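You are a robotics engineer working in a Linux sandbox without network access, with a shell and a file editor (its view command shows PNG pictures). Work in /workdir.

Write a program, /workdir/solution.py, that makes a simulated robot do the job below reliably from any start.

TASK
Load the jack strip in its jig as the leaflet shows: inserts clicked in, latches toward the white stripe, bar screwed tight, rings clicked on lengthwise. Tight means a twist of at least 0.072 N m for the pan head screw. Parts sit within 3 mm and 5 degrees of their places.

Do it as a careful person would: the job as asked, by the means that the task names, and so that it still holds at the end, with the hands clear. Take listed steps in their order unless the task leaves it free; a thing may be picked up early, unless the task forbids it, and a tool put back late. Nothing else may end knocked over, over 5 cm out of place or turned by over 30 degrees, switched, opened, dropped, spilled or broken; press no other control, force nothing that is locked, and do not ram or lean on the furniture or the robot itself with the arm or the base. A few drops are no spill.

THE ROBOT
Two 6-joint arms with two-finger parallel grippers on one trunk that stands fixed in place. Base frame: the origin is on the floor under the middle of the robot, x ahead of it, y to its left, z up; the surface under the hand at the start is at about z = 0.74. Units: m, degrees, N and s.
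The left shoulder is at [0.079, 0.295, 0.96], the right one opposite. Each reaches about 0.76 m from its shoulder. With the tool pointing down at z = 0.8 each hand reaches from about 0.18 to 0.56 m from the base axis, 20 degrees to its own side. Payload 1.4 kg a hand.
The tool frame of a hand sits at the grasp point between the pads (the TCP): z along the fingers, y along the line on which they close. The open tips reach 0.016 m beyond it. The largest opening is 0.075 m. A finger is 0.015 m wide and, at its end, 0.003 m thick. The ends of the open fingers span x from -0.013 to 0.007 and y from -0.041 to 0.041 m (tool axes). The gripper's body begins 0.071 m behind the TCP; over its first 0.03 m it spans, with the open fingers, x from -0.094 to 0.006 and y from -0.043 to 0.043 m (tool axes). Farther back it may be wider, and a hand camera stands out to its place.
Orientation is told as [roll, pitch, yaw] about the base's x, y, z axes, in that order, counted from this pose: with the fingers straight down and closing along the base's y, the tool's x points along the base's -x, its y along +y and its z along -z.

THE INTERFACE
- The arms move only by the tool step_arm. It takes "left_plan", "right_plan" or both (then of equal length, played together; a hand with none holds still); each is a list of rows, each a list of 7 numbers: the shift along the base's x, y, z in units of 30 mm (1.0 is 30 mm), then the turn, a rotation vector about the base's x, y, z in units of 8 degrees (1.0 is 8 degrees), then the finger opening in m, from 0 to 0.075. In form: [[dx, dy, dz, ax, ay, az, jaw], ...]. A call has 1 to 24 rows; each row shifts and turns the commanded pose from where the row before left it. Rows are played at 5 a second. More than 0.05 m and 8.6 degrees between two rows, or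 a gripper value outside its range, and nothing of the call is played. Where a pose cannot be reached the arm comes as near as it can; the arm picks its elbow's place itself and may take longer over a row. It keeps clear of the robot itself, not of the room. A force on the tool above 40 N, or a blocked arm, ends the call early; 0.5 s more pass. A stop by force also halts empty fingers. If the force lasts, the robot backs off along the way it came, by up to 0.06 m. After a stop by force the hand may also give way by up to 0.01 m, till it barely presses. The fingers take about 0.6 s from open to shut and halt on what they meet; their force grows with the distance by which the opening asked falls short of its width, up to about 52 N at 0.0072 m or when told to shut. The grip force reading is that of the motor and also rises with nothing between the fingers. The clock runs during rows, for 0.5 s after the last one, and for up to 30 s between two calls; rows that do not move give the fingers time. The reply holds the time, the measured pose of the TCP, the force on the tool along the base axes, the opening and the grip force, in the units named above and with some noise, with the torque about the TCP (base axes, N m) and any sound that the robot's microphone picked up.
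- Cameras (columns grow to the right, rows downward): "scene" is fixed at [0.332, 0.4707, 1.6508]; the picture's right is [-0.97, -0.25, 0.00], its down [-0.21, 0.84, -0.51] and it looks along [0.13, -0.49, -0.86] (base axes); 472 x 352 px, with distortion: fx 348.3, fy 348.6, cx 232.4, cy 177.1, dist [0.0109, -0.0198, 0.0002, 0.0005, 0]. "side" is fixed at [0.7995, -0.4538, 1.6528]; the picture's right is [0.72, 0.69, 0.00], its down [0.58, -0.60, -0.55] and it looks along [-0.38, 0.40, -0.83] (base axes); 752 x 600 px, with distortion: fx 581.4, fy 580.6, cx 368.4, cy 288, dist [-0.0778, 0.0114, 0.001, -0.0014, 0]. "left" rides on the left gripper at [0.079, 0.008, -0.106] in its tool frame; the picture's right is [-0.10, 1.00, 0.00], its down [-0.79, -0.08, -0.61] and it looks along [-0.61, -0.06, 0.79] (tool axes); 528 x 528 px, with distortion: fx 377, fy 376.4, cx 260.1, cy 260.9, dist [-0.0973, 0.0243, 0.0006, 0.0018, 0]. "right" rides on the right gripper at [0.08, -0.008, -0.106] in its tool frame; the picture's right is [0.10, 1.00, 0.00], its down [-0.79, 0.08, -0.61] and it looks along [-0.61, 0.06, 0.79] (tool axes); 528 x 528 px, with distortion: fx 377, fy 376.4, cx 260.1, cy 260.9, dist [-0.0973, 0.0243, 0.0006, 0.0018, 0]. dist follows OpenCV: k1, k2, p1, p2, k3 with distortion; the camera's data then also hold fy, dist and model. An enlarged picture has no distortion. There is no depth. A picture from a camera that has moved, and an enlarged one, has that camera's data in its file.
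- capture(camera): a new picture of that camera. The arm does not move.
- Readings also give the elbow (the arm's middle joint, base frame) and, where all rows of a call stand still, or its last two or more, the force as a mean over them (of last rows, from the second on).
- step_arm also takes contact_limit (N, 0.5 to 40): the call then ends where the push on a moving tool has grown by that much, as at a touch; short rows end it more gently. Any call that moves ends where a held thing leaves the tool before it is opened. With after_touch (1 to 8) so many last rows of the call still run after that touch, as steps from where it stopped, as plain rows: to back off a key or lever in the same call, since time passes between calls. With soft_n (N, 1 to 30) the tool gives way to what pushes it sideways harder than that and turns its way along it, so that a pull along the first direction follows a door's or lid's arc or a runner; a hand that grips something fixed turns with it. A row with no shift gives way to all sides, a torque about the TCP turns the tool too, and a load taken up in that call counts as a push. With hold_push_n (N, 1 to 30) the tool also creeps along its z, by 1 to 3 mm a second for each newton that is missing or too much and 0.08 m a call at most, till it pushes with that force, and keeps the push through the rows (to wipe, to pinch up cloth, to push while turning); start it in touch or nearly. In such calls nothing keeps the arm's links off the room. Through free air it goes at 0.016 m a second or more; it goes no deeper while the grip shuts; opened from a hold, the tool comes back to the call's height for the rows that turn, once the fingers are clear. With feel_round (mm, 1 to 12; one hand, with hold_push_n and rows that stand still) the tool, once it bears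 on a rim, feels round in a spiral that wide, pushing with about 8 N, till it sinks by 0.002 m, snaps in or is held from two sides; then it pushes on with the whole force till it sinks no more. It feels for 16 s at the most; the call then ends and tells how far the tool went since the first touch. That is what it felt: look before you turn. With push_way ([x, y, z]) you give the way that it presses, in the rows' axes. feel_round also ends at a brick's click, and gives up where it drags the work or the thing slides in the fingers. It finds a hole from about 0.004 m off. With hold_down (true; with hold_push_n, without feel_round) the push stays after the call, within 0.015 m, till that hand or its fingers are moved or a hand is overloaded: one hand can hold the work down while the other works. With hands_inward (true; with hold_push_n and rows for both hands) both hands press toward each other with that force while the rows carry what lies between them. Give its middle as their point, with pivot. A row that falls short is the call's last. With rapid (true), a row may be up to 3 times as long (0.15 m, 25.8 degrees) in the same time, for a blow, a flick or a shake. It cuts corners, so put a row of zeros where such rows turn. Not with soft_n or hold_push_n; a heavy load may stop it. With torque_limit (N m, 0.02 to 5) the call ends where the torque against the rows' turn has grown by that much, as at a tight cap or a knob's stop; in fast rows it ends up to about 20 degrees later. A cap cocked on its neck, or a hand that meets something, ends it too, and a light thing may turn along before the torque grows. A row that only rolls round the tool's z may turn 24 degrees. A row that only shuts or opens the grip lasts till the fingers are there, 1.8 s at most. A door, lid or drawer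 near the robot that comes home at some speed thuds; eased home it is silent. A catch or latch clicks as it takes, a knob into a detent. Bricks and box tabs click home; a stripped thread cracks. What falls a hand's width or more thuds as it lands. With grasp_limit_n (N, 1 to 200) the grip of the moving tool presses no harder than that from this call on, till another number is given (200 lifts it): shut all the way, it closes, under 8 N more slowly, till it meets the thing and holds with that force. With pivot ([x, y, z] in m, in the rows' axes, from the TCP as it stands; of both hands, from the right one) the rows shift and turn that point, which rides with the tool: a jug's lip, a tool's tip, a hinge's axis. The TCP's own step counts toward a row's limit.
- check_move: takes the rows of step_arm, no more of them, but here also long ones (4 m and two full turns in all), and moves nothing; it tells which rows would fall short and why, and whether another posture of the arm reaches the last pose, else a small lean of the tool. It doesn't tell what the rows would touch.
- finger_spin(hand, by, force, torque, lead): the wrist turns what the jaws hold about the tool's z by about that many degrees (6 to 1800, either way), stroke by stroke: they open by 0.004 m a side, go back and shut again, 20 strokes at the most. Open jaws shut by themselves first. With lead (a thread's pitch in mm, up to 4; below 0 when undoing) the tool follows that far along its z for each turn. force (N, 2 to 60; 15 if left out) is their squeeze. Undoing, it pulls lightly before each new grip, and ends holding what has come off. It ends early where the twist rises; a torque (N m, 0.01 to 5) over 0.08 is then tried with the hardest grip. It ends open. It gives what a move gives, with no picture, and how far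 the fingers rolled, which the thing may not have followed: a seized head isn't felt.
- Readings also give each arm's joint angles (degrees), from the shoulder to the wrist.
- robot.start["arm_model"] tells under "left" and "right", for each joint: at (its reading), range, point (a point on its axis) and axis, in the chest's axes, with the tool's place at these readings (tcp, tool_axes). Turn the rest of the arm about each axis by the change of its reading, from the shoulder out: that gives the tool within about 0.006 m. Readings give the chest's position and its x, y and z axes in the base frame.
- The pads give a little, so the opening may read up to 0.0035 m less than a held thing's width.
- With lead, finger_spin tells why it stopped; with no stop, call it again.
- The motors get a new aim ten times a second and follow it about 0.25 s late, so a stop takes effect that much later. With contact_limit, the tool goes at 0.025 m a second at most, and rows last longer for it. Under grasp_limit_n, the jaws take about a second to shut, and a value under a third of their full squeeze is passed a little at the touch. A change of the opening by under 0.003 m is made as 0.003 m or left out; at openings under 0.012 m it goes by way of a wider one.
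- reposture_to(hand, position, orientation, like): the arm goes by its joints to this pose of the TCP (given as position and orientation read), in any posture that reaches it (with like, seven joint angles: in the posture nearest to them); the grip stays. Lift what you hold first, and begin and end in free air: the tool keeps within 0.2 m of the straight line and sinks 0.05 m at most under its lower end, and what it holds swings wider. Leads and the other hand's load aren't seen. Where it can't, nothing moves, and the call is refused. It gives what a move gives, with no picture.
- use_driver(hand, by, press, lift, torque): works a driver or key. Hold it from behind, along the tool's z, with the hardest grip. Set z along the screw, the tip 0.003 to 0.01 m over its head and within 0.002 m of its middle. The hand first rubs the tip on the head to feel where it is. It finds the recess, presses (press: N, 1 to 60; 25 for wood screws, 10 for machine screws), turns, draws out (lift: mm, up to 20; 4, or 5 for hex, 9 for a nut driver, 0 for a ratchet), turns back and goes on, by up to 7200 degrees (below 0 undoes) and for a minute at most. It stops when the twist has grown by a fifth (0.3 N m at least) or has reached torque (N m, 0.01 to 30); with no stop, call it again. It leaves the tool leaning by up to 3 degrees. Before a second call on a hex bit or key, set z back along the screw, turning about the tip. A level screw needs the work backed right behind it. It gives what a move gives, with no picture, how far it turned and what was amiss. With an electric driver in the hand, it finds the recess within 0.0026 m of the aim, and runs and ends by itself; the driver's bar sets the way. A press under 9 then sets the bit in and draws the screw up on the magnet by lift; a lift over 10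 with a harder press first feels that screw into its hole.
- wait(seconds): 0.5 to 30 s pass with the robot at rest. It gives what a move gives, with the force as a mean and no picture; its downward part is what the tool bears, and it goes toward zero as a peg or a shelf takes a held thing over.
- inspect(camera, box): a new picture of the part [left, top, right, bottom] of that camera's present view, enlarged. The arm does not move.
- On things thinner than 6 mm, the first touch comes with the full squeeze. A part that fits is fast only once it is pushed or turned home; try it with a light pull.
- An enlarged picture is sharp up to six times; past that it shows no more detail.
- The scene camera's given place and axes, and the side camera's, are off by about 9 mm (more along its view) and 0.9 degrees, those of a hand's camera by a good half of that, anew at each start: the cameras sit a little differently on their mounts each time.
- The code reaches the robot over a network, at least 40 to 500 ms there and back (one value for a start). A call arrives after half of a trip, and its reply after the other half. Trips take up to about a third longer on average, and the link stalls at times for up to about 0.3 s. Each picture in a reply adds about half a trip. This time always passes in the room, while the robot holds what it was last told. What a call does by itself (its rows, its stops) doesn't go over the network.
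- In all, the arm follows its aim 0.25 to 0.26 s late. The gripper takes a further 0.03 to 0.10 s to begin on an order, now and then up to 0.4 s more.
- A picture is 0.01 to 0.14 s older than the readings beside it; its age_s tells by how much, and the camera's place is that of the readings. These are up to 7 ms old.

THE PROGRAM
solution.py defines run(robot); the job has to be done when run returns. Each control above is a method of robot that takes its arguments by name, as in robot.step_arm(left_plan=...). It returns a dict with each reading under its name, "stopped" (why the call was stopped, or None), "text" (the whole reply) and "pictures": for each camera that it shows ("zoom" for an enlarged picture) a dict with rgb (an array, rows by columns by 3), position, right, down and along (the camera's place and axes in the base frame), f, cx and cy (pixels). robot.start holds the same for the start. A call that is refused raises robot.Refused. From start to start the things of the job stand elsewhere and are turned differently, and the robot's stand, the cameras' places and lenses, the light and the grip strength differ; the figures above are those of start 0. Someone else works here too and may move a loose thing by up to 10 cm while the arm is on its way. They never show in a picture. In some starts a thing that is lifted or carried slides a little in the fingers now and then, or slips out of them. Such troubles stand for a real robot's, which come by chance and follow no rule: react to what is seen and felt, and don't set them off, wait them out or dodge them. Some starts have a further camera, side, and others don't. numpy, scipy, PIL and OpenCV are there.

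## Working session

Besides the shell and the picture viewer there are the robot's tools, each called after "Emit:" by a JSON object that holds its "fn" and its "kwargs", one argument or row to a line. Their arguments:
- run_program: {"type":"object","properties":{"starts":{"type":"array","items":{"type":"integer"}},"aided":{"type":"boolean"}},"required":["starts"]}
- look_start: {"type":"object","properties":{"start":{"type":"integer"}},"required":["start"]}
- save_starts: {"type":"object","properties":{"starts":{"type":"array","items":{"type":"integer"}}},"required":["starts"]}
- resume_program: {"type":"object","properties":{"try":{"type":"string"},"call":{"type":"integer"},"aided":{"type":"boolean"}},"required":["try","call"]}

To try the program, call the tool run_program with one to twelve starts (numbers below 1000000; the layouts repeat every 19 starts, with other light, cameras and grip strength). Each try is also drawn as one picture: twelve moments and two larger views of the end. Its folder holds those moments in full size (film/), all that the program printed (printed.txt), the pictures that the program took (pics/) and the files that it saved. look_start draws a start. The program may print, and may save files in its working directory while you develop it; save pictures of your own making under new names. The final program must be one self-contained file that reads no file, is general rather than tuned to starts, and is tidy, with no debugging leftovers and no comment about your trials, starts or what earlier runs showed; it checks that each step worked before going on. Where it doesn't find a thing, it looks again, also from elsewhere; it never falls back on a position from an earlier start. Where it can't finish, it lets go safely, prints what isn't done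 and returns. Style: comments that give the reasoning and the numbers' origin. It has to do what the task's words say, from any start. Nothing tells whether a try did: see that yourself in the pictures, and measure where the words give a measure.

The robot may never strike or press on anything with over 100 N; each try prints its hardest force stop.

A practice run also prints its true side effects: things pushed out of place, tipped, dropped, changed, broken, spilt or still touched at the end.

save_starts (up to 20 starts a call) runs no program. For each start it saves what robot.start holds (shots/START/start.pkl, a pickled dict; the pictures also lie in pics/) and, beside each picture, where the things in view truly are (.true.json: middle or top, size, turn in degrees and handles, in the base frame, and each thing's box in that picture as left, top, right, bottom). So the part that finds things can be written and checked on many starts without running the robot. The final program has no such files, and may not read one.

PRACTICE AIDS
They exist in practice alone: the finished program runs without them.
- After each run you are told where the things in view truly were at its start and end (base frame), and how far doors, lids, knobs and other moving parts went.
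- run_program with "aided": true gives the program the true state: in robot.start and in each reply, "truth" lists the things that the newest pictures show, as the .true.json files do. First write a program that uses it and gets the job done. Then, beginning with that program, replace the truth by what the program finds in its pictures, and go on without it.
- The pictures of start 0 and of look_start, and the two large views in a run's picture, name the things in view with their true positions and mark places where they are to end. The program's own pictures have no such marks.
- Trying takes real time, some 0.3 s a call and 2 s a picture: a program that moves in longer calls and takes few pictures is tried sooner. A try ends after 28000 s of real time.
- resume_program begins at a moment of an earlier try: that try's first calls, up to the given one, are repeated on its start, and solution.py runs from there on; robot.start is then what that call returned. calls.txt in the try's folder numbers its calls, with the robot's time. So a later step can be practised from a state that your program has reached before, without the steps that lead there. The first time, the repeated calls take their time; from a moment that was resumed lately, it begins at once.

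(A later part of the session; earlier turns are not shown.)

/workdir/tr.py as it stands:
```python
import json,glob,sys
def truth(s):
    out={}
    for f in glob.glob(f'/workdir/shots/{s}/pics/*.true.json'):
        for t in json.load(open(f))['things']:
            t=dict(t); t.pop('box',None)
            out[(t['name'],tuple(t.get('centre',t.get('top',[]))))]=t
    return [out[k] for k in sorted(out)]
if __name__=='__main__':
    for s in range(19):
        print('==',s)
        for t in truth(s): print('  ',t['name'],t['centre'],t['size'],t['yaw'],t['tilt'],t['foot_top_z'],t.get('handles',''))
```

View /workdir/pics/m.png

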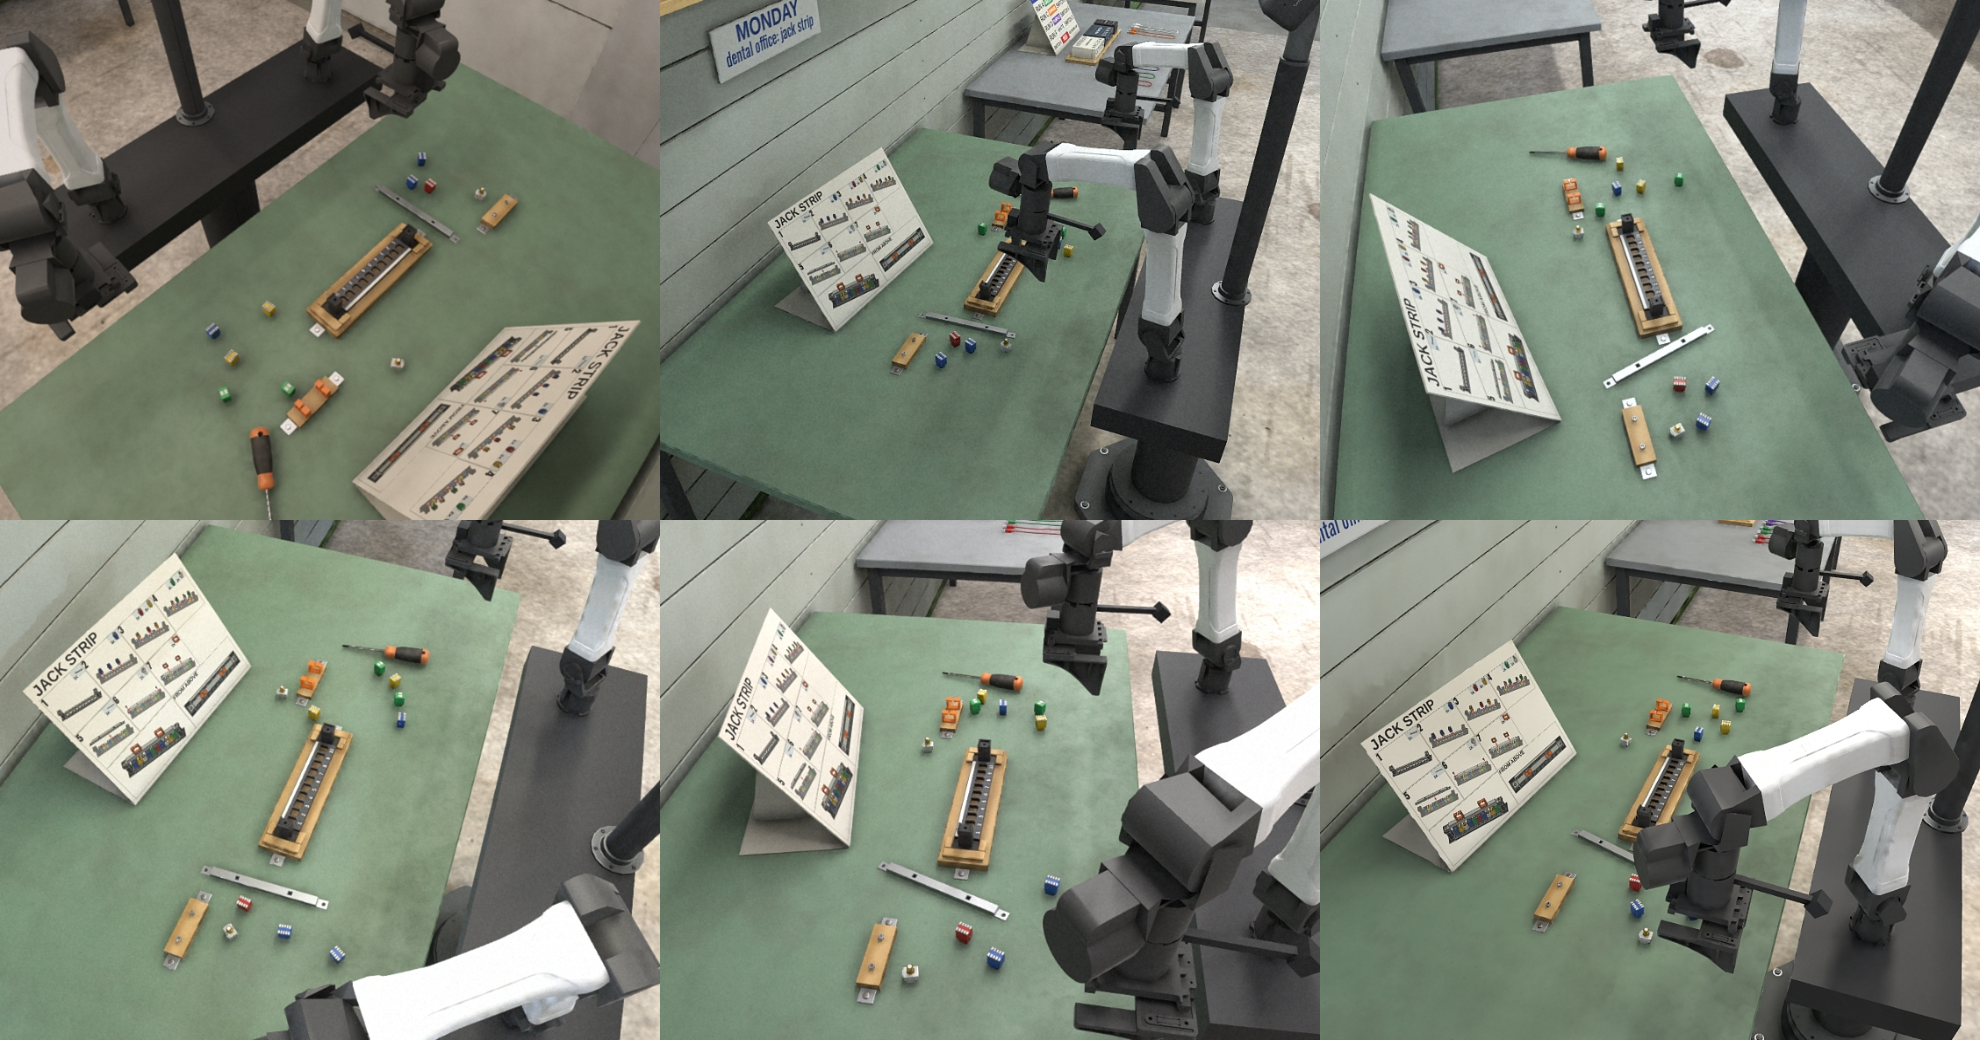

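```bash
cd /workdir; python3 -c "
from tr import *
import collections
for s in range(19):
    T=truth(s)
    print(s,len(T),' | '.join('%s %.3f %.3f %d'%(t['name'].split()[0][:3],t['centre'][0],t['centre'][1],t['yaw']) for t in T if t['name'].split()[0] not in ('orange','pan')))
print(set((t['name'],tuple(t['centre']),t['yaw']) for s in range(19) for t in truth(s) if t['name'].split()[0] in ('orange','pan','jack')))
"
cat > solution.py <<'E'
import numpy as np
from scipy.spatial.transform import Rotation as Rot
def run(robot):
    st=robot.start
    cmd={h:[np.array(st[h+'_position']),Rot.from_euler('xyz',st[h+'_orientation'],degrees=True)] for h in('left','right')}
    def go(h,p,e,jaw=0.075):
        p=np.array(p);R=Rot.from_euler('xyz',e,degrees=True)
        d=p-cmd[h][0];w=(R*cmd[h][1].inv()).as_rotvec(degrees=True)
        n=int(max(1,np.ceil(np.linalg.norm(d)/0.03),np.ceil(np.linalg.norm(w)/8)))
        rows=[[*(d/n/0.03),*(w/n/8),jaw]]*n+[[0]*6+[jaw]]*2
        r=robot.step_arm(**{h+'_plan':rows});cmd[h]=[p,R]
        print(h,p,e,'\n',r['text'],list(r['pictures']))
        return r
    go('left',[0.50,0.08,0.98],[0,-20,0])
    r=robot.inspect(camera='left',box=[100,60,400,360])
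    print(r['text'],r.keys(),{k:(v if k!='rgb' else v.shape) for k,v in r['pictures']['zoom'].items()})
    go('left',[0.60,0.03,0.98],[0,0,0])
    robot.inspect(camera='left',box=[100,100,400,400])
    go('left',[0.66,0.03,0.90],[0,-30,0])
    robot.capture(camera='left')
    go('left',[0.52,0.05,0.86],[0,0,0])
    robot.inspect(camera='left',box=[100,0,400,300])
E
```

```text
0 16 blu 0.368 -0.307 1 | blu 0.375 0.334 -137 | blu 0.405 0.258 -94 | cab 0.460 0.203 1 | cro 0.652 -0.430 -35 | gre 0.481 -0.373 -111 | gre 0.555 -0.288 -84 | jac 0.505 0.000 -90 | red 0.443 0.278 86 | whi 0.541 0.343 -69 | whi 0.664 -0.112 -57 | yel 0.410 -0.199 -84 | yel 0.436 -0.318 7
1 16 blu 0.411 -0.190 4 | blu 0.475 0.277 -111 | blu 0.517 0.343 -114 | cab 0.518 0.201 3 | cro 0.527 -0.436 23 | gre 0.415 -0.238 -100 | gre 0.627 -0.174 -97 | red 0.516 0.270 59 | whi 0.403 0.245 -115 | whi 0.419 -0.140 -69 | yel 0.374 -0.161 -98 | yel 0.511 -0.232 4
2 16 blu 0.452 0.286 -56 | blu 0.489 0.345 -136 | blu 0.495 -0.260 11 | cab 0.519 0.194 16 | cro 0.584 -0.434 -20 | gre 0.341 -0.252 -112 | gre 0.548 -0.199 -106 | red 0.507 0.267 71 | whi 0.536 0.346 -77 | whi 0.609 -0.145 -90 | yel 0.437 -0.252 -42 | yel 0.466 -0.348 -8
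3 16 blu 0.342 0.293 -118 | blu 0.379 -0.221 11 | blu 0.439 0.285 -79 | cab 0.508 0.218 3 | cro 0.471 -0.410 6 | gre 0.398 -0.275 -74 | gre 0.466 -0.348 -121 | red 0.523 0.263 84 | whi 0.526 0.316 -123 | whi 0.645 -0.209 -77 | yel 0.422 -0.323 -31 | yel 0.558 -0.176 -104
4 16 blu 0.355 0.176 -103 | blu 0.428 0.320 -111 | blu 0.491 -0.306 6 | cab 0.532 0.198 -19 | gre 0.409 -0.314 -119 | gre 0.552 -0.301 -61 | jac 0.505 0.000 -90 | red 0.480 0.283 72 | whi 0.544 0.359 -76 | whi 0.628 -0.153 -80 | yel 0.403 -0.260 -73 | yel 0.543 -0.343 -12
5 16 blu 0.350 0.286 -58 | blu 0.447 0.314 -128 | blu 0.486 -0.220 -2 | cab 0.525 0.188 -14 | cro 0.513 -0.453 -5 | gre 0.421 -0.369 -69 | gre 0.541 -0.304 -78 | red 0.470 0.257 89 | whi 0.413 0.362 -84 | whi 0.641 -0.144 -105 | yel 0.432 -0.267 -81 | yel 0.471 -0.324 5
6 16 blu 0.395 -0.273 11 | blu 0.501 0.316 -121 | blu 0.550 0.316 -82 | cab 0.559 0.192 -20 | cro 0.489 -0.413 -15 | gre 0.425 -0.336 -117 | gre 0.519 -0.217 -127 | red 0.450 0.278 63 | whi 0.399 0.301 -111 | whi 0.663 -0.201 -53 | yel 0.482 -0.323 -1 | yel 0.584 -0.161 -83
7 16 blu 0.342 -0.274 4 | blu 0.404 0.278 -77 | blu 0.415 0.354 -76 | cab 0.518 0.228 -6 | cro 0.651 -0.432 19 | gre 0.412 -0.359 -107 | gre 0.657 -0.201 -102 | jac 0.505 0.000 -90 | red 0.536 0.284 110 | whi 0.468 0.374 -93 | whi 0.536 -0.221 -56 | yel 0.424 -0.221 -89 | yel 0.492 -0.253 20
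8 16 blu 0.355 -0.296 16 | blu 0.358 0.279 -91 | blu 0.366 0.177 -77 | cab 0.528 0.209 -7 | cro 0.675 -0.417 8 | gre 0.441 -0.350 -95 | gre 0.548 -0.247 -76 | red 0.548 0.313 88 | whi 0.410 -0.109 -56 | whi 0.533 0.350 -103 | yel 0.509 -0.242 4 | yel 0.597 -0.125 -57
9 16 blu 0.344 -0.236 -22 | blu 0.400 0.289 -95 | blu 0.459 0.339 -148 | cab 0.502 0.221 6 | cro 0.639 -0.414 -3 | gre 0.395 -0.321 -105 | gre 0.458 -0.185 -100 | red 0.417 0.164 72 | whi 0.526 -0.221 -113 | whi 0.537 0.318 -55 | yel 0.429 -0.263 -85 | yel 0.497 -0.367 26
10 14 blu 0.478 -0.210 37 | blu 0.481 0.255 -120 | blu 0.491 0.298 -143 | cab 0.564 0.213 2 | gre 0.347 -0.276 -101 | gre 0.412 -0.313 -58 | red 0.547 0.302 85 | whi 0.420 -0.147 -73 | whi 0.425 0.336 -53 | yel 0.373 -0.193 -69 | yel 0.540 -0.346 9
11 16 blu 0.473 0.253 -116 | blu 0.484 -0.215 -24 | blu 0.489 0.312 -128 | cab 0.525 0.184 -15 | cro 0.553 -0.429 13 | gre 0.465 -0.345 -76 | gre 0.529 -0.220 -121 | red 0.529 0.261 121 | whi 0.417 -0.264 -117 | whi 0.424 0.305 -87 | yel 0.382 -0.211 -31 | yel 0.465 -0.264 15
12 16 blu 0.427 0.335 -153 | blu 0.484 0.265 -71 | blu 0.521 -0.244 24 | cab 0.544 0.203 1 | gre 0.423 -0.222 -93 | gre 0.428 -0.336 -68 | jac 0.505 0.000 -90 | red 0.426 0.272 70 | whi 0.436 -0.265 -98 | whi 0.538 0.377 -73 | yel 0.401 -0.169 -45 | yel 0.557 -0.310 -21
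13 16 blu 0.341 -0.187 26 | blu 0.359 0.326 -99 | blu 0.401 0.289 -94 | cab 0.521 0.198 12 | cro 0.599 -0.415 -12 | gre 0.431 -0.193 -99 | gre 0.494 -0.325 -97 | red 0.519 0.297 73 | whi 0.498 0.366 -94 | whi 0.524 -0.228 -85 | yel 0.423 -0.264 -75 | yel 0.522 -0.270 18
14 16 blu 0.363 -0.168 2 | blu 0.388 0.286 -92 | blu 0.441 0.330 -107 | cab 0.531 0.206 -9 | cro 0.601 -0.443 9 | gre 0.478 -0.384 -104 | gre 0.524 -0.250 -108 | red 0.546 0.264 76 | whi 0.428 -0.261 -71 | whi 0.542 0.350 -69 | yel 0.369 -0.104 -84 | yel 0.551 -0.337 -13
15 15 blu 0.363 0.266 -94 | blu 0.387 -0.155 33 | blu 0.502 0.337 -123 | cab 0.571 0.192 -18 | cro 0.667 -0.421 -22 | gre 0.356 -0.276 -100 | gre 0.539 -0.299 -124 | red 0.467 0.270 54 | whi 0.519 0.377 -88 | whi 0.550 -0.198 -90 | yel 0.434 -0.366 -28 | yel 0.465 -0.193 -67
16 15 blu 0.384 0.261 -79 | blu 0.535 0.284 -109 | blu 0.555 -0.173 23 | cab 0.562 0.195 1 | cro 0.518 -0.417 -4 | gre 0.411 -0.238 -114 | gre 0.433 -0.317 -76 | red 0.485 0.284 98 | whi 0.434 0.284 -123 | whi 0.611 -0.154 -61 | yel 0.349 -0.141 -65 | yel 0.455 -0.225 34
17 16 blu 0.372 0.293 -97 | blu 0.454 -0.179 -22 | blu 0.500 0.361 -98 | cab 0.591 0.211 0 | cro 0.511 -0.423 -16 | gre 0.355 -0.321 -129 | gre 0.550 -0.284 -95 | red 0.436 0.288 72 | whi 0.415 -0.267 -69 | whi 0.436 0.244 -80 | yel 0.355 -0.106 -99 | yel 0.462 -0.302 3
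18 16 blu 0.354 -0.261 11 | blu 0.429 0.294 -100 | blu 0.548 0.280 -111 | cab 0.489 0.230 -6 | cro 0.603 -0.429 -3 | gre 0.398 -0.317 -112 | gre 0.549 -0.302 -91 | red 0.482 0.279 94 | whi 0.541 0.352 -83 | whi 0.583 -0.132 -105 | yel 0.490 -0.316 -12 | yel 0.534 -0.227 -104
{('jack strip', (0.505, 0.0, 0.784), -90.0), ('pan head screw', (0.6, 0.36, 0.757), -90.0), ('pan head screw', (0.6, 0.31, 0.757), -90.0), ('orange cable ring', (0.6, -0.245, 0.762), 0.0), ('orange cable ring', (0.6, -0.295, 0.762), 0.0)}
```

Emit:
{"fn": "run_program", "kwargs": {
  "starts": [0],
  "aided": true
}}

```text
start 0: the program ran to its end; ended at 10 s after 8 calls; force stops 0; side effects: none; picture: runs/002_start0/film.png
truly, at the start (base frame, m): cable support bar middle [0.46, 0.203, 0.746], turned 1.0 degrees; blue data jack middle [0.405, 0.258, 0.755], turned -94.0 degrees; yellow phone jack middle [0.41, -0.199, 0.755], turned -84.0 degrees; white coax coupler middle [0.541, 0.343, 0.757], turned -69.0 degrees; blue data jack middle [0.368, -0.307, 0.755], turned 1.0 degrees; green fiber coupler middle [0.481, -0.373, 0.756], turned -111.0 degrees; red alarm jack middle [0.443, 0.278, 0.755], turned 86.0 degrees; blue data jack middle [0.375, 0.334, 0.755], turned -137.0 degrees; white coax coupler middle [0.664, -0.112, 0.757], turned -57.0 degrees; yellow phone jack middle [0.436, -0.318, 0.755], turned 7.0 degrees; green fiber coupler middle [0.555, -0.288, 0.756], turned -84.0 degrees; orange cable ring middle [0.6, -0.245, 0.762], turned 0.0 degrees; pan head screw middle [0.6, 0.31, 0.757], turned -90.0 degrees; orange cable ring middle [0.6, -0.295, 0.762], turned 0.0 degrees; jack strip middle [0.505, 0.0, 0.784], turned -90.0 degrees; cross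 screwdriver middle [0.652, -0.43, 0.755], turned -35.0 degrees
truly, at the end (base frame, m): cable support bar middle [0.46, 0.203, 0.746], turned 1.0 degrees; blue data jack middle [0.405, 0.258, 0.755], turned -94.0 degrees; yellow phone jack middle [0.41, -0.199, 0.755], turned -84.0 degrees; white coax coupler middle [0.541, 0.343, 0.757], turned -69.0 degrees; blue data jack middle [0.368, -0.307, 0.755], turned 1.0 degrees; green fiber coupler middle [0.481, -0.373, 0.756], turned -111.0 degrees; red alarm jack middle [0.443, 0.278, 0.755], turned 86.0 degrees; blue data jack middle [0.375, 0.334, 0.755], turned -137.0 degrees; white coax coupler middle [0.664, -0.112, 0.757], turned -57.0 degrees; yellow phone jack middle [0.436, -0.318, 0.755], turned 7.0 degrees; green fiber coupler middle [0.555, -0.288, 0.756], turned -84.0 degrees; orange cable ring middle [0.6, -0.245, 0.762], turned 0.0 degrees; orange cable ring middle [0.6, -0.295, 0.762], turned 0.0 degrees; jack strip middle [0.505, 0.0, 0.784], turned -90.0 degrees; cross screwdriver middle [0.652, -0.43, 0.755], turned -35.0 degrees
01, 0.04]
left_opening: 0.075
left_grasp_force: 0.1
left_joint angles: [27.3, 56.4, 0.0, 20.2, 86.4, 98.7, 25.8]
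left_elbow: [0.2731, 0.19, 1.1059]
left hand out of reach, approached as far as the arm can: row 1 (row 1: joint 4 at its end (1 is at the shoulder); short by 0.022 m and 4.0 degrees)
right_position: [0.2728, -0.4429, 0.9801]
right_orientation: [-0.6, 0.1, -0.3]
right_contact_force: [0.2, 0.2, 0.4]
right_ft_torque: [0.0, -0.01, 0.07]
right_opening: 0.075
right_grasp_force: 0.0
right_joint angles: [-28.8, 4.6, 0.0, 99.8, 75.4, 90.6, -28.5]
right_elbow: [0.096, -0.32, 1.2231]
left joints allow a turn about the tool's z of: [0.0, -90.0]
chest position: [0.0, -0.0, 0.96]
chest axes: [[1.0, 0.0, 0.0], [0.0, 1.0, 0.0], [0.0, 0.0, 1.0]] []
left [0.66 0.03 0.9 ] [0, -30, 0] 
 clock: 6.5
left_position: [0.5649, 0.0773, 0.8989]
left_orientation: [-0.4, -48.4, 0.3]
left_contact_force: [4.5, -3.0, 0.0]
left_mean force: [4.38, -2.31, 0.02]
left_ft_torque: [-0.01, 0.07, -0.01]
left_opening: 0.075
left_grasp_force: 0.1
left_joint angles: [28.5, 35.8, 0.0, 86.3, 13.1, 110.7, 20.0]
left_elbow: [0.2128, 0.217, 1.1739]
right_position: [0.2728, -0.4429, 0.9801]
right_orientation: [-0.6, 0.1, -0.3]
right_contact_force: [-0.1, -1.1, -0.1]
right_mean force: [0.31, 0.06, 0.19]
right_ft_torque: [-0.05, 0.0, 0.0]
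right_opening: 0.075
right_grasp_force: 0.0
right_joint angles: [-28.8, 4.6, 0.0, 99.8, 75.4, 90.6, -28.5]
right_elbow: [0.096, -0.32, 1.2231]
left joints allow a turn about the tool's z of: [140.0, -100.0]
chest position: [0.0, -0.0, 0.96]
chest axes: [[1.0, 0.0, 0.0], [0.0, 1.0, 0.0], [0.0, 0.0, 1.0]] []
left [0.52 0.05 0.86] [0, 0, 0] 
 clock: 9.1
left_position: [0.4276, 0.0969, 0.8567]
left_orientation: [0.3, -19.0, -0.3]
left_contact_force: [0.7, 0.1, -0.4]
left_mean force: [1.46, -0.9, -0.95]
left_ft_torque: [0.02, 0.01, 0.03]
left_opening: 0.075
left_grasp_force: 0.1
left_joint angles: [29.8, 30.0, 0.0, 94.5, 38.9, 99.5, 28.2]
left_elbow: [0.192, 0.2241, 1.1892]
right_position: [0.2728, -0.4429, 0.9801]
right_orientation: [-0.6, 0.1, -0.3]
right_contact_force: [-0.3, -0.5, -0.3]
right_mean force: [0.33, -0.11, -0.23]
right_ft_torque: [-0.02, 0.0, -0.01]
right_opening: 0.075
right_grasp_force: 0.1
right_joint angles: [-28.8, 4.6, 0.0, 99.8, 75.4, 90.6, -28.5]
right_elbow: [0.096, -0.32, 1.2231]
left joints allow a turn about the tool's z of: [150.0, -90.0]
chest position: [0.0, -0.0, 0.96]
chest axes: [[1.0, 0.0, 0.0], [0.0, 1.0, 0.0], [0.0, 0.0, 1.0]] []
```

```bash
cd /workdir; ls -R runs/002_start0; cat runs/002_start0/calls.txt; head -60 runs/002_start0/printed.txt
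```

```text
runs/002_start0:
calls.txt
film
film.png
pics
printed.txt
solution.py

runs/002_start0/film:
00_0s.png
01_0s.png
02_0s.png
03_7s.png
04_7s.png
05_7s.png
06_7s.png
07_7s.png
08_7s.png
09_10s.png
10_10s.png
11_10s.png

runs/002_start0/pics:
000_left.json
000_left.png
000_right.json
000_right.png
000_scene.json
000_scene.png
000_side.json
000_side.png
002_zoom.json
002_zoom.png
004_zoom.json
004_zoom.png
007_left.json
007_left.png
009_zoom.json
009_zoom.png
1 2.7 s step_arm
2 3.0 s inspect
3 4.1 s step_arm
4 4.4 s inspect
5 6.5 s step_arm
6 6.8 s capture
7 9.1 s step_arm
8 9.4 s inspect
left [0.5  0.08 0.98] [0, -20, 0] 
 clock: 2.7
left_position: [0.5003, 0.0792, 0.98]
left_orientation: [-0.1, -20.1, -0.1]
left_contact_force: [-6.1, 3.4, -2.5]
left_mean force: [-5.75, 3.23, -2.31]
left_ft_torque: [-0.04, -0.02, 0.0]
left_opening: 0.075
left_grasp_force: 0.0
left_joint angles: [27.5, 48.7, 0.0, 34.7, 78.4, 99.0, 25.9]
left_elbow: [0.254, 0.1993, 1.1341]
right_position: [0.2728, -0.4429, 0.9801]
right_orientation: [-0.6, 0.1, -0.3]
right_contact_force: [-0.2, -0.4, 1.1]
right_mean force: [0.21, -0.34, 0.04]
right_ft_torque: [0.01, 0.0, -0.02]
right_opening: 0.075
right_grasp_force: 0.0
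right_joint angles: [-28.8, 4.6, 0.0, 99.8, 75.4, 90.6, -28.5]
right_elbow: [0.096, -0.32, 1.2231]
left joints allow a turn about the tool's z of: [150.0, -90.0]
chest position: [0.0, -0.0, 0.96]
chest axes: [[1.0, 0.0, 0.0], [0.0, 1.0, 0.0], [0.0, 0.0, 1.0]] []
1.69 times; it has an f, cx and cy of its own dict_keys(['stopped', 'text', '1.69 times; it has an f, cx and cy of its own', 'truth', 'pictures']) {'position': array([0.388 , 0.0872, 1.0524]), 'right': array([0.0943, 0.995 , 0.0316]), 'down': array([ 0.5273, -0.0769,  0.8462]), 'along': array([ 0.8444, -0.0632, -0.532 ]), 'f': 635.3, 'cx': 283.2, 'cy': 356.0, 'age_s': 0.032, 'rgb': (528, 528, 3)}
left [0.6  0.03 0.98] [0, 0, 0] 
 clock: 4.1
left_position: [0.5045, 0.0772, 0.9794]
left_orientation: [0.1, -19.1, -0.2]
left_contact_force: [2.0, 0.0, 0.7]
left_ft_torque: [0.01, 0.01, 0.04]
left_opening: 0.075
left_grasp_force: 0.1
left_joint angles: [27.3, 56.4, 0.0, 20.2, 86.4, 98.7, 25.8]
left_elbow: [0.2731, 0.19, 1.1059]
left hand out of reach, approached as far as the arm can: row 1 (row 1: joint 4 at its end (1 is at the shoulder); short by 0.022 m and 4.0 degrees)
right_position: [0.2728, -0.4429, 0.9801]
right_orientation: [-0.6, 0.1, -0.3]
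right_contact_force: [0.2, 0.2, 0.4]
right_ft_torque: [0.0, -0.01, 0.07]
right_opening: 0.075
right_grasp_force: 0.0
right_joint angles: [-28.8, 4.6, 0.0, 99.8, 75.4, 90.6, -28.5]
right_elbow: [0.096, -0.32, 1.2231]
left joints allow a turn about the tool's z of: [0.0, -90.0]
chest position: [0.0, -0.0, 0.96]
chest axes: [[1.0, 0.0, 0.0], [0.0, 1.0, 0.0], [0.0, 0.0, 1.0]] []
left [0.66 0.03 0.9 ] [0, -30, 0] 
 clock: 6.5
left_position: [0.5649, 0.0773, 0.8989]
left_orientation: [-0.4, -48.4, 0.3]
left_contact_force: [4.5, -3.0, 0.0]
left_mean force: [4.38, -2.31, 0.02]
left_ft_torque: [-0.01, 0.07, -0.01]
left_opening: 0.075
left_grasp_force: 0.1
left_joint angles: [28.5, 35.8, 0.0, 86.3, 13.1, 110.7, 20.0]
left_elbow: [0.2128, 0.217, 1.1739]
right_position: [0.2728, -0.4429, 0.9801]
right_orientation: [-0.6, 0.1, -0.3]
right_contact_force: [-0.1, -1.1, -0.1]
```

View /workdir/runs/002_start0/film.png

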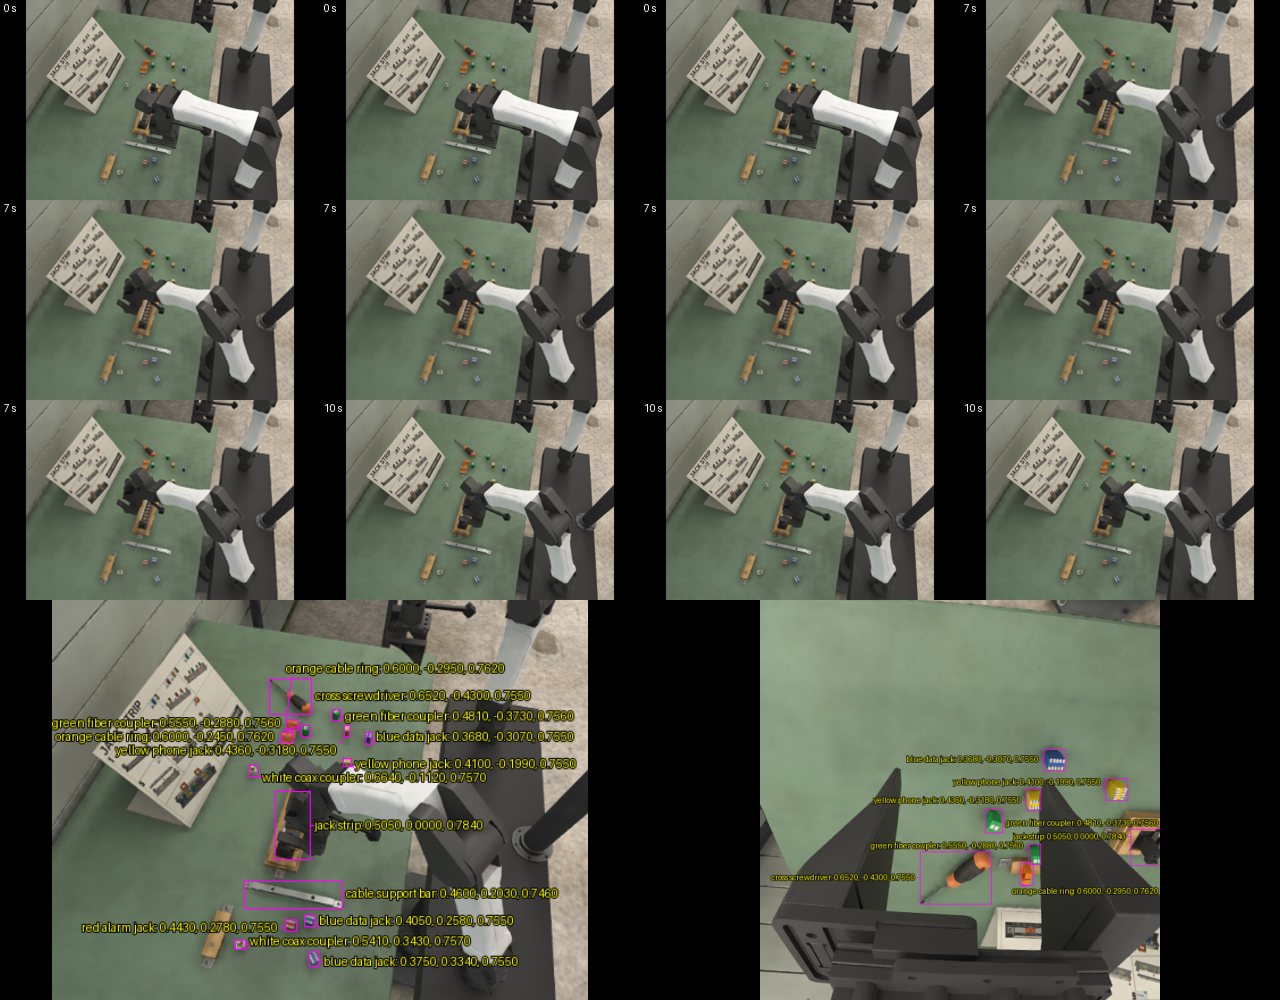

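```bash
cd /workdir; cat > mont.py <<'E'
import sys,cv2,numpy as np,glob,os
# usage: mont.py [-r] [-c cols] [-s size] files...
a=sys.argv[1:];rot=False;cols=2;size=800;out='pics/m.png'
fs=[]
while a:
    x=a.pop(0)
    if x=='-r':rot=True
    elif x=='-c':cols=int(a.pop(0))
    elif x=='-s':size=int(a.pop(0))
    elif x=='-o':out=a.pop(0)
    else: fs.append(x)
ims=[]
for f in fs:
    im=cv2.imread(f)
    if rot: im=cv2.rotate(im,cv2.ROTATE_180)
    k=size/max(im.shape[:2]);im=cv2.resize(im,None,fx=k,fy=k,interpolation=cv2.INTER_CUBIC if k>1 else cv2.INTER_AREA)
    c=np.zeros((size,size,3),np.uint8);c[:im.shape[0],:im.shape[1]]=im[:size,:size]
    cv2.putText(c,os.path.basename(f)[:-4],(3,14),0,0.5,(0,255,255),1)
    ims.append(c)
while len(ims)%cols: ims.append(np.zeros_like(ims[0]))
cv2.imwrite(out,np.vstack([np.hstack(ims[i:i+cols]) for i in range(0,len(ims),cols)]))
E
python3 mont.py -r runs/002_start0/pics/00[2-9]*.png
```

```text
(no output)
```

View /workdir/pics/m.png

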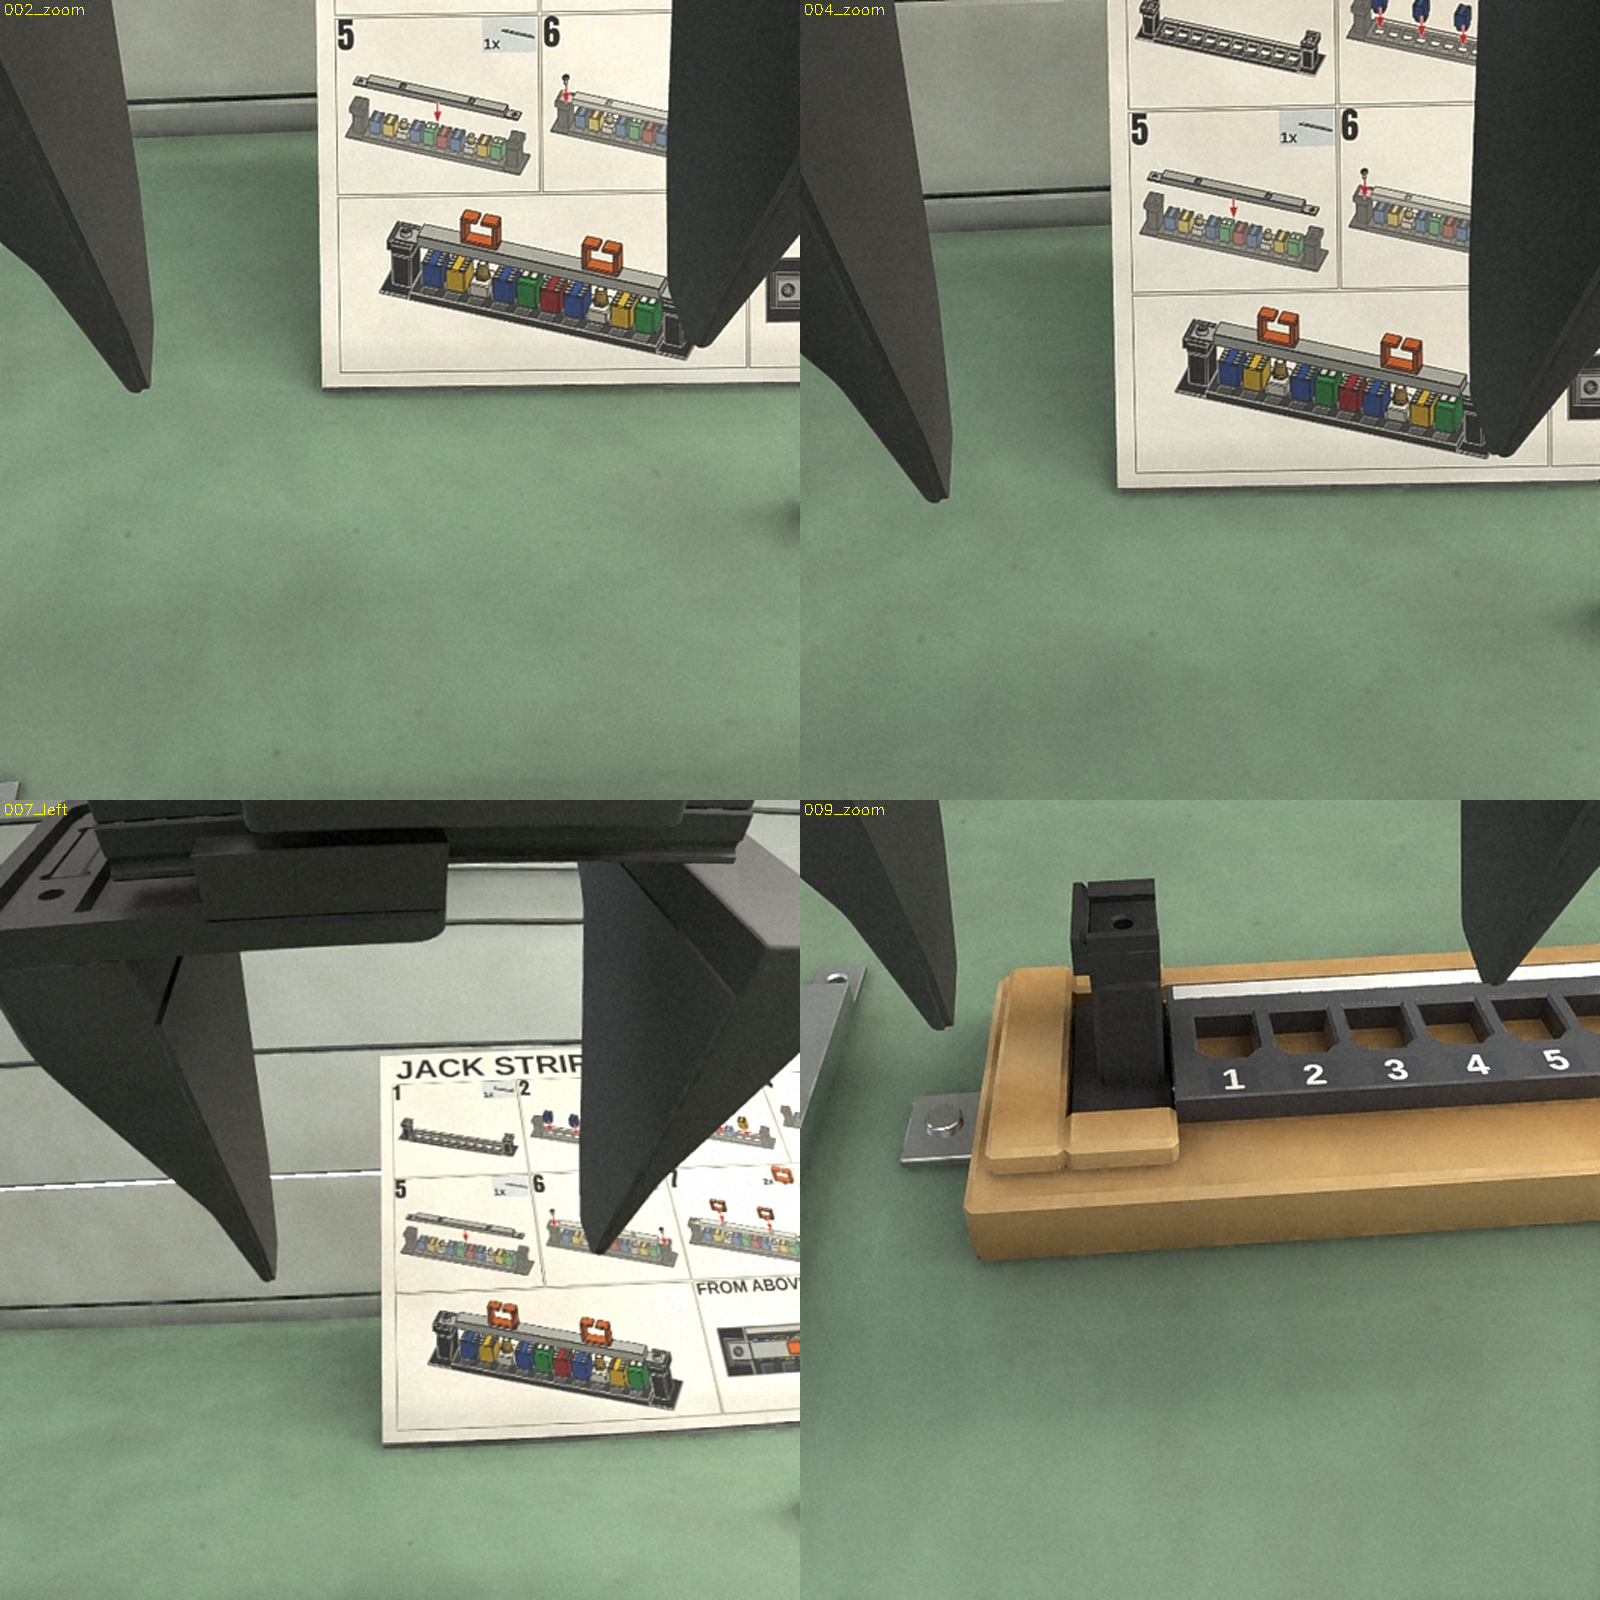

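```bash
cd /workdir; mkdir -p dev; cat > dev/kin.py <<'E'
import numpy as np, pickle
from scipy.spatial.transform import Rotation as Rot
DOWN=np.diag([-1.,1.,-1.])
def rv(v):
    v=np.asarray(v,float);a=np.linalg.norm(v)
    if a<1e-12: return np.eye(3)
    k=v/a;K=np.array([[0,-k[2],k[1]],[k[2],0,-k[0]],[-k[1],k[0],0]])
    return np.eye(3)+np.sin(a)*K+(1-np.cos(a))*K@K
def lg(R): return Rot.from_matrix(R).as_rotvec()
def eul(e): return Rot.from_euler('xyz',e,degrees=True).as_matrix()@DOWN
class Chain:
    def __init__(s,st,h):
        m=st['arm_model'][h];k=[0,1,3,4,5,6]
        C=np.array(st['chest axes']).T;c=np.array(st['chest position'])
        s.at=np.radians(m['at'])[k];s.rng=np.radians(m['range'])[k]
        s.pt=np.array(m['point'])[k]@C.T+c;s.ax=np.array(m['axis'])[k]@C.T;s.ax/=np.linalg.norm(s.ax,axis=1)[:,None]
        s.p=C@m['tcp']+c;s.R=Rot.from_matrix(C@np.array(m['tool_axes']).T).as_matrix()
    def fk(s,q):
        R=np.eye(3);t=np.zeros(3);A=[];P=[]
        for i in range(6):
            A.append(R@s.ax[i]);P.append(R@s.pt[i]+t)
            Q=rv(s.ax[i]*(q[i]-s.at[i]));t=t+R@(s.pt[i]-Q@s.pt[i]);R=R@Q
        p=R@s.p+t;A=np.array(A);P=np.array(P)
        return p,R@s.R,np.vstack([np.cross(A,p-P).T,A.T])
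    def ik(s,p,R,q=None):
        q=np.radians([0,30,80,60,90,0]) if q is None else q.copy()
        for i in range(60):
            a,B,J=s.fk(q);e=np.r_[p-a,0.2*lg(R@B.T)];J=J*np.array([1,1,1,.2,.2,.2])[:,None]
            if np.linalg.norm(e)<1e-4:break
            d=np.linalg.solve(J.T@J+1e-5*np.eye(6),J.T@e);d*=min(1,0.4/np.abs(d).max())
            q=np.clip(q+d,s.rng[:,0],s.rng[:,1]);q[2]=max(q[2],np.radians(16))
        return q,np.linalg.norm(e)
E
cat > dev/reach.py <<'E'
from kin import *
st=pickle.load(open('../shots/0/start.pkl','rb'))
c=Chain(st,'left')
np.set_printoptions(precision=1,suppress=True,linewidth=150)
print(c.fk(np.radians([29.8,30,94.5,38.9,99.5,28.2]))[0]*1000)
for e in ([0,0,0],[0,-15,0],[0,-25,0],[0,0,90],[0,-10,90],[0,-20,90],[0,0,-90],[0,-20,-90],[0,0,135]):
  print(e)
  for p in ([.505,.115,.82],[.505,.066,.80],[.505,0.01,.80],[.505,-0.01,.80],[.505,-0.01,.84],[.505,-0.066,.80],[.6,.31,.76],[.6,.36,.80],[.664,.112,.765]):
    q,err=c.ik(np.array(p),eul(e)); print('   ',p,np.degrees(q),round(err*1000,1))
E
cd dev; python3 reach.py
```

```text
[427.7  97.3 856.9]
[0, 0, 0]
    [0.505, 0.115, 0.82] [20.7 72.1 27.4 80.6 90.  20.7] 0.0
    [0.505, 0.066, 0.8] [25.6 92.5 16.  88.  90.  25.6] 116.0
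    [0.505, 0.01, 0.8] [ 30.6 100.7  16.   88.   90.   30.7] 223.2
    [0.505, -0.01, 0.8] [ 32.3 106.2  16.   88.   90.   32.5] 215.1
    [0.505, -0.01, 0.84] [32.4 99.1 16.  88.  90.  32.4] 261.7
    [0.505, -0.066, 0.8] [ 36.8 112.   16.   88.   90.   36.9] 322.2
    [0.6, 0.31, 0.76] [-1.  98.4 16.  88.  90.  -1. ] 104.6
    [0.6, 0.36, 0.8] [-5.9 95.7 16.  88.  90.  -5.9] 100.4
    [0.664, 0.112, 0.765] [ 16.2 118.   16.   88.   90.   16.4] 434.7
[0, -15, 0]
    [0.505, 0.115, 0.82] [22.6 49.5 69.9 46.8 95.7 21.9] 0.0
    [0.505, 0.066, 0.8] [27.7 56.6 61.2 48.8 96.9 27. ] 0.0
    [0.505, 0.01, 0.8] [33.1 66.9 41.2 59.2 98.1 32.2] 0.0
    [0.505, -0.01, 0.8] [34.9 74.2 26.8 66.6 98.5 34. ] 0.0
    [0.505, -0.01, 0.84] [34.9 86.2 16.  87.8 98.5 33.9] 19.3
    [0.505, -0.066, 0.8] [39.4 98.6 16.  88.  99.5 38.5] 254.2
    [0.6, 0.31, 0.76] [-1.1 71.9 40.6 52.5 89.7 -1. ] 0.0
    [0.6, 0.36, 0.8] [-6.4 72.3 30.8 62.  88.4 -6.1] 0.0
    [0.664, 0.112, 0.765] [ 17.3 109.9  16.   88.   94.4  16.7] 301.0
[0, -25, 0]
    [0.505, 0.115, 0.82] [24.  41.2 86.2 29.5 99.9 22. ] 0.0
    [0.505, 0.066, 0.8] [ 29.4  48.   78.9  31.1 102.   27.1] 0.0
    [0.505, 0.01, 0.8] [ 35.   55.5  64.7  38.9 104.   32.4] 0.1
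    [0.505, -0.01, 0.8] [ 36.8  58.9  58.   42.6 104.7  34.1] 0.0
    [0.505, -0.01, 0.84] [ 36.8  56.8  52.9  49.8 104.7  34.1] 0.0
    [0.505, -0.066, 0.8] [ 41.4  76.8  22.8  61.2 106.2  38.7] 0.0
    [0.6, 0.31, 0.76] [-1.1 59.1 67.9 28.1 89.5 -1. ] 0.0
    [0.6, 0.36, 0.8] [-6.7 56.3 63.6 35.3 87.2 -6.1] 0.1
    [0.664, 0.112, 0.765] [ 18.1 107.4  16.   88.   97.5  16.5] 315.5
[0, 0, 90]
    [0.505, 0.115, 0.82] [ 17.6  50.5  68.8  60.7  90.  107.6] 0.0
    [0.505, 0.066, 0.8] [ 23.1  56.5  62.3  61.2  90.  113.1] 0.0
    [0.505, 0.01, 0.8] [ 28.9  64.5  46.8  68.7  90.  118. ] 3.4
    [0.505, -0.01, 0.8] [ 30.9  69.   38.   73.   90.  118. ] 10.3
    [0.505, -0.01, 0.84] [ 30.9  69.8  27.3  82.9  90.  118. ] 10.3
    [0.505, -0.066, 0.8] [ 35.4  73.9  24.5  81.8  88.7 118. ] 194.4
    [0.6, 0.31, 0.76] [-5.7 95.3 16.  88.  90.  84.4] 17.9
    [0.6, 0.36, 0.8] [-10.9  90.4  16.   88.   90.   79.2] 30.5
    [0.664, 0.112, 0.765] [ 13.4  92.   16.   88.   90.1 103.5] 391.2
[0, -10, 90]
    [0.505, 0.115, 0.82] [ 21.   54.1  61.   68.5  99.3 111.3] 0.0
    [0.505, 0.066, 0.8] [ 26.2  61.8  50.9  71.7  99.  116.6] 0.0
    [0.505, 0.01, 0.8] [ 31.7  81.2  16.   88.   98.5 118. ] 21.5
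    [0.505, -0.01, 0.8] [ 33.5  93.4  16.   88.   98.2 118. ] 63.1
    [0.505, -0.01, 0.84] [ 33.4  76.7  16.   88.   97.9 118. ] 153.6
    [0.505, -0.066, 0.8] [ 37.7  84.2  16.   88.   96.1 118. ] 253.0
    [0.6, 0.31, 0.76] [ -2.6  92.4  16.   88.  100.   87.4] 85.8
    [0.6, 0.36, 0.8] [-7.9 75.1 21.6 82.2 99.9 82. ] 168.8
    [0.664, 0.112, 0.765] [ 16.  112.9  16.   88.   99.6 106.3] 282.0
[0, -20, 90]
    [0.505, 0.115, 0.82] [ 24.2  59.9  50.3  78.4 108.2 115.6] 0.0
    [0.505, 0.066, 0.8] [ 29.3  71.8  31.5  86.7 107.4 118. ] 10.1
    [0.505, 0.01, 0.8] [ 34.3  97.9  16.   88.  106.  118. ] 99.5
    [0.505, -0.01, 0.8] [ 35.9 101.9  16.   88.  105.3 118. ] 165.2
    [0.505, -0.01, 0.84] [ 35.9  90.8  16.   88.  105.4 118. ] 215.1
    [0.505, -0.066, 0.8] [ 39.9 106.4  16.   88.  103.3 118. ] 199.0
    [0.6, 0.31, 0.76] [  0.6  81.4  18.2  80.7 110.   90.7] 133.5
    [0.6, 0.36, 0.8] [ -4.7  75.5  21.2  81.8 109.9  85. ] 151.1
    [0.664, 0.112, 0.765] [ 18.6 105.6  16.   88.  108.8 109.5] 196.3
[0, 0, -90]
    [0.505, 0.115, 0.82] [ 27.2  60.6  49.9  69.5  90.  -62.8] 0.0
    [0.505, 0.066, 0.8] [ 32.   72.9  30.2  76.9  90.  -58. ] 0.1
    [0.505, 0.01, 0.8] [ 36.9  90.7  16.   88.   90.  -53.2] 43.7
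    [0.505, -0.01, 0.8] [ 38.5 102.6  16.   88.   90.  -51.6] 168.2
    [0.505, -0.01, 0.84] [ 38.5  89.8  16.   88.   90.  -51.6] 61.2
    [0.505, -0.066, 0.8] [ 42.6  88.5  16.   88.   90.  -47.4] 347.4
    [0.6, 0.31, 0.76] [  3.6  93.9  16.   88.   90.  -86.5] 91.8
    [0.6, 0.36, 0.8] [ -1.7  85.6  16.   88.   90.  -91.7] 122.5
    [0.664, 0.112, 0.765] [ 21.  118.   16.   88.   90.  -69.3] 388.5
[0, -20, -90]
    [0.505, 0.115, 0.82] [ 20.8  50.2  68.4  54.1  71.4 -67.9] 0.0
    [0.505, 0.066, 0.8] [ 26.1  56.3  61.8  52.8  72.1 -62.4] 0.0
    [0.505, 0.01, 0.8] [ 31.6  64.6  45.9  58.7  73.1 -56.7] 0.0
    [0.505, -0.01, 0.8] [ 33.5  69.3  36.7  62.7  73.4 -54.8] 0.0
    [0.505, -0.01, 0.84] [ 33.5  71.   24.2  73.5  73.4 -54.8] 0.0
    [0.505, -0.066, 0.8] [ 38.2  82.4  16.   84.4  74.4 -50. ] 240.1
    [0.6, 0.31, 0.76] [ -2.7  86.5  16.   86.3  70.  -92.9] 126.9
    [0.6, 0.36, 0.8] [ -8.   95.8  16.   88.   70.2 -98.4] 132.4
    [0.664, 0.112, 0.765] [ 15.9 112.8  16.   88.   70.9 -72.9] 307.8
[0, 0, 135]
    [0.505, 0.115, 0.82] [ 19.5  43.3  81.9  54.9  90.  118. ] 130.5
    [0.505, 0.066, 0.8] [ 25.   48.8  76.7  54.5  90.  118. ] 150.3
    [0.505, 0.01, 0.8] [ 30.7  54.8  65.5  59.7  90.  118. ] 170.7
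    [0.505, -0.01, 0.8] [ 32.6  57.6  60.2  62.2  90.  118. ] 177.5
    [0.505, -0.01, 0.84] [ 32.6  55.3  55.2  69.4  90.  118. ] 177.5
    [0.505, -0.066, 0.8] [ 37.5  69.   38.1  72.9  90.  118. ] 194.9
    [0.6, 0.31, 0.76] [ -4.7  67.9  49.3  62.7  90.  118. ] 43.9
    [0.6, 0.36, 0.8] [-10.2  68.2  39.6  72.2  90.  118. ] 24.4
    [0.664, 0.112, 0.765] [ 12.7 106.3  16.   88.   82.2 118. ] 303.1
```

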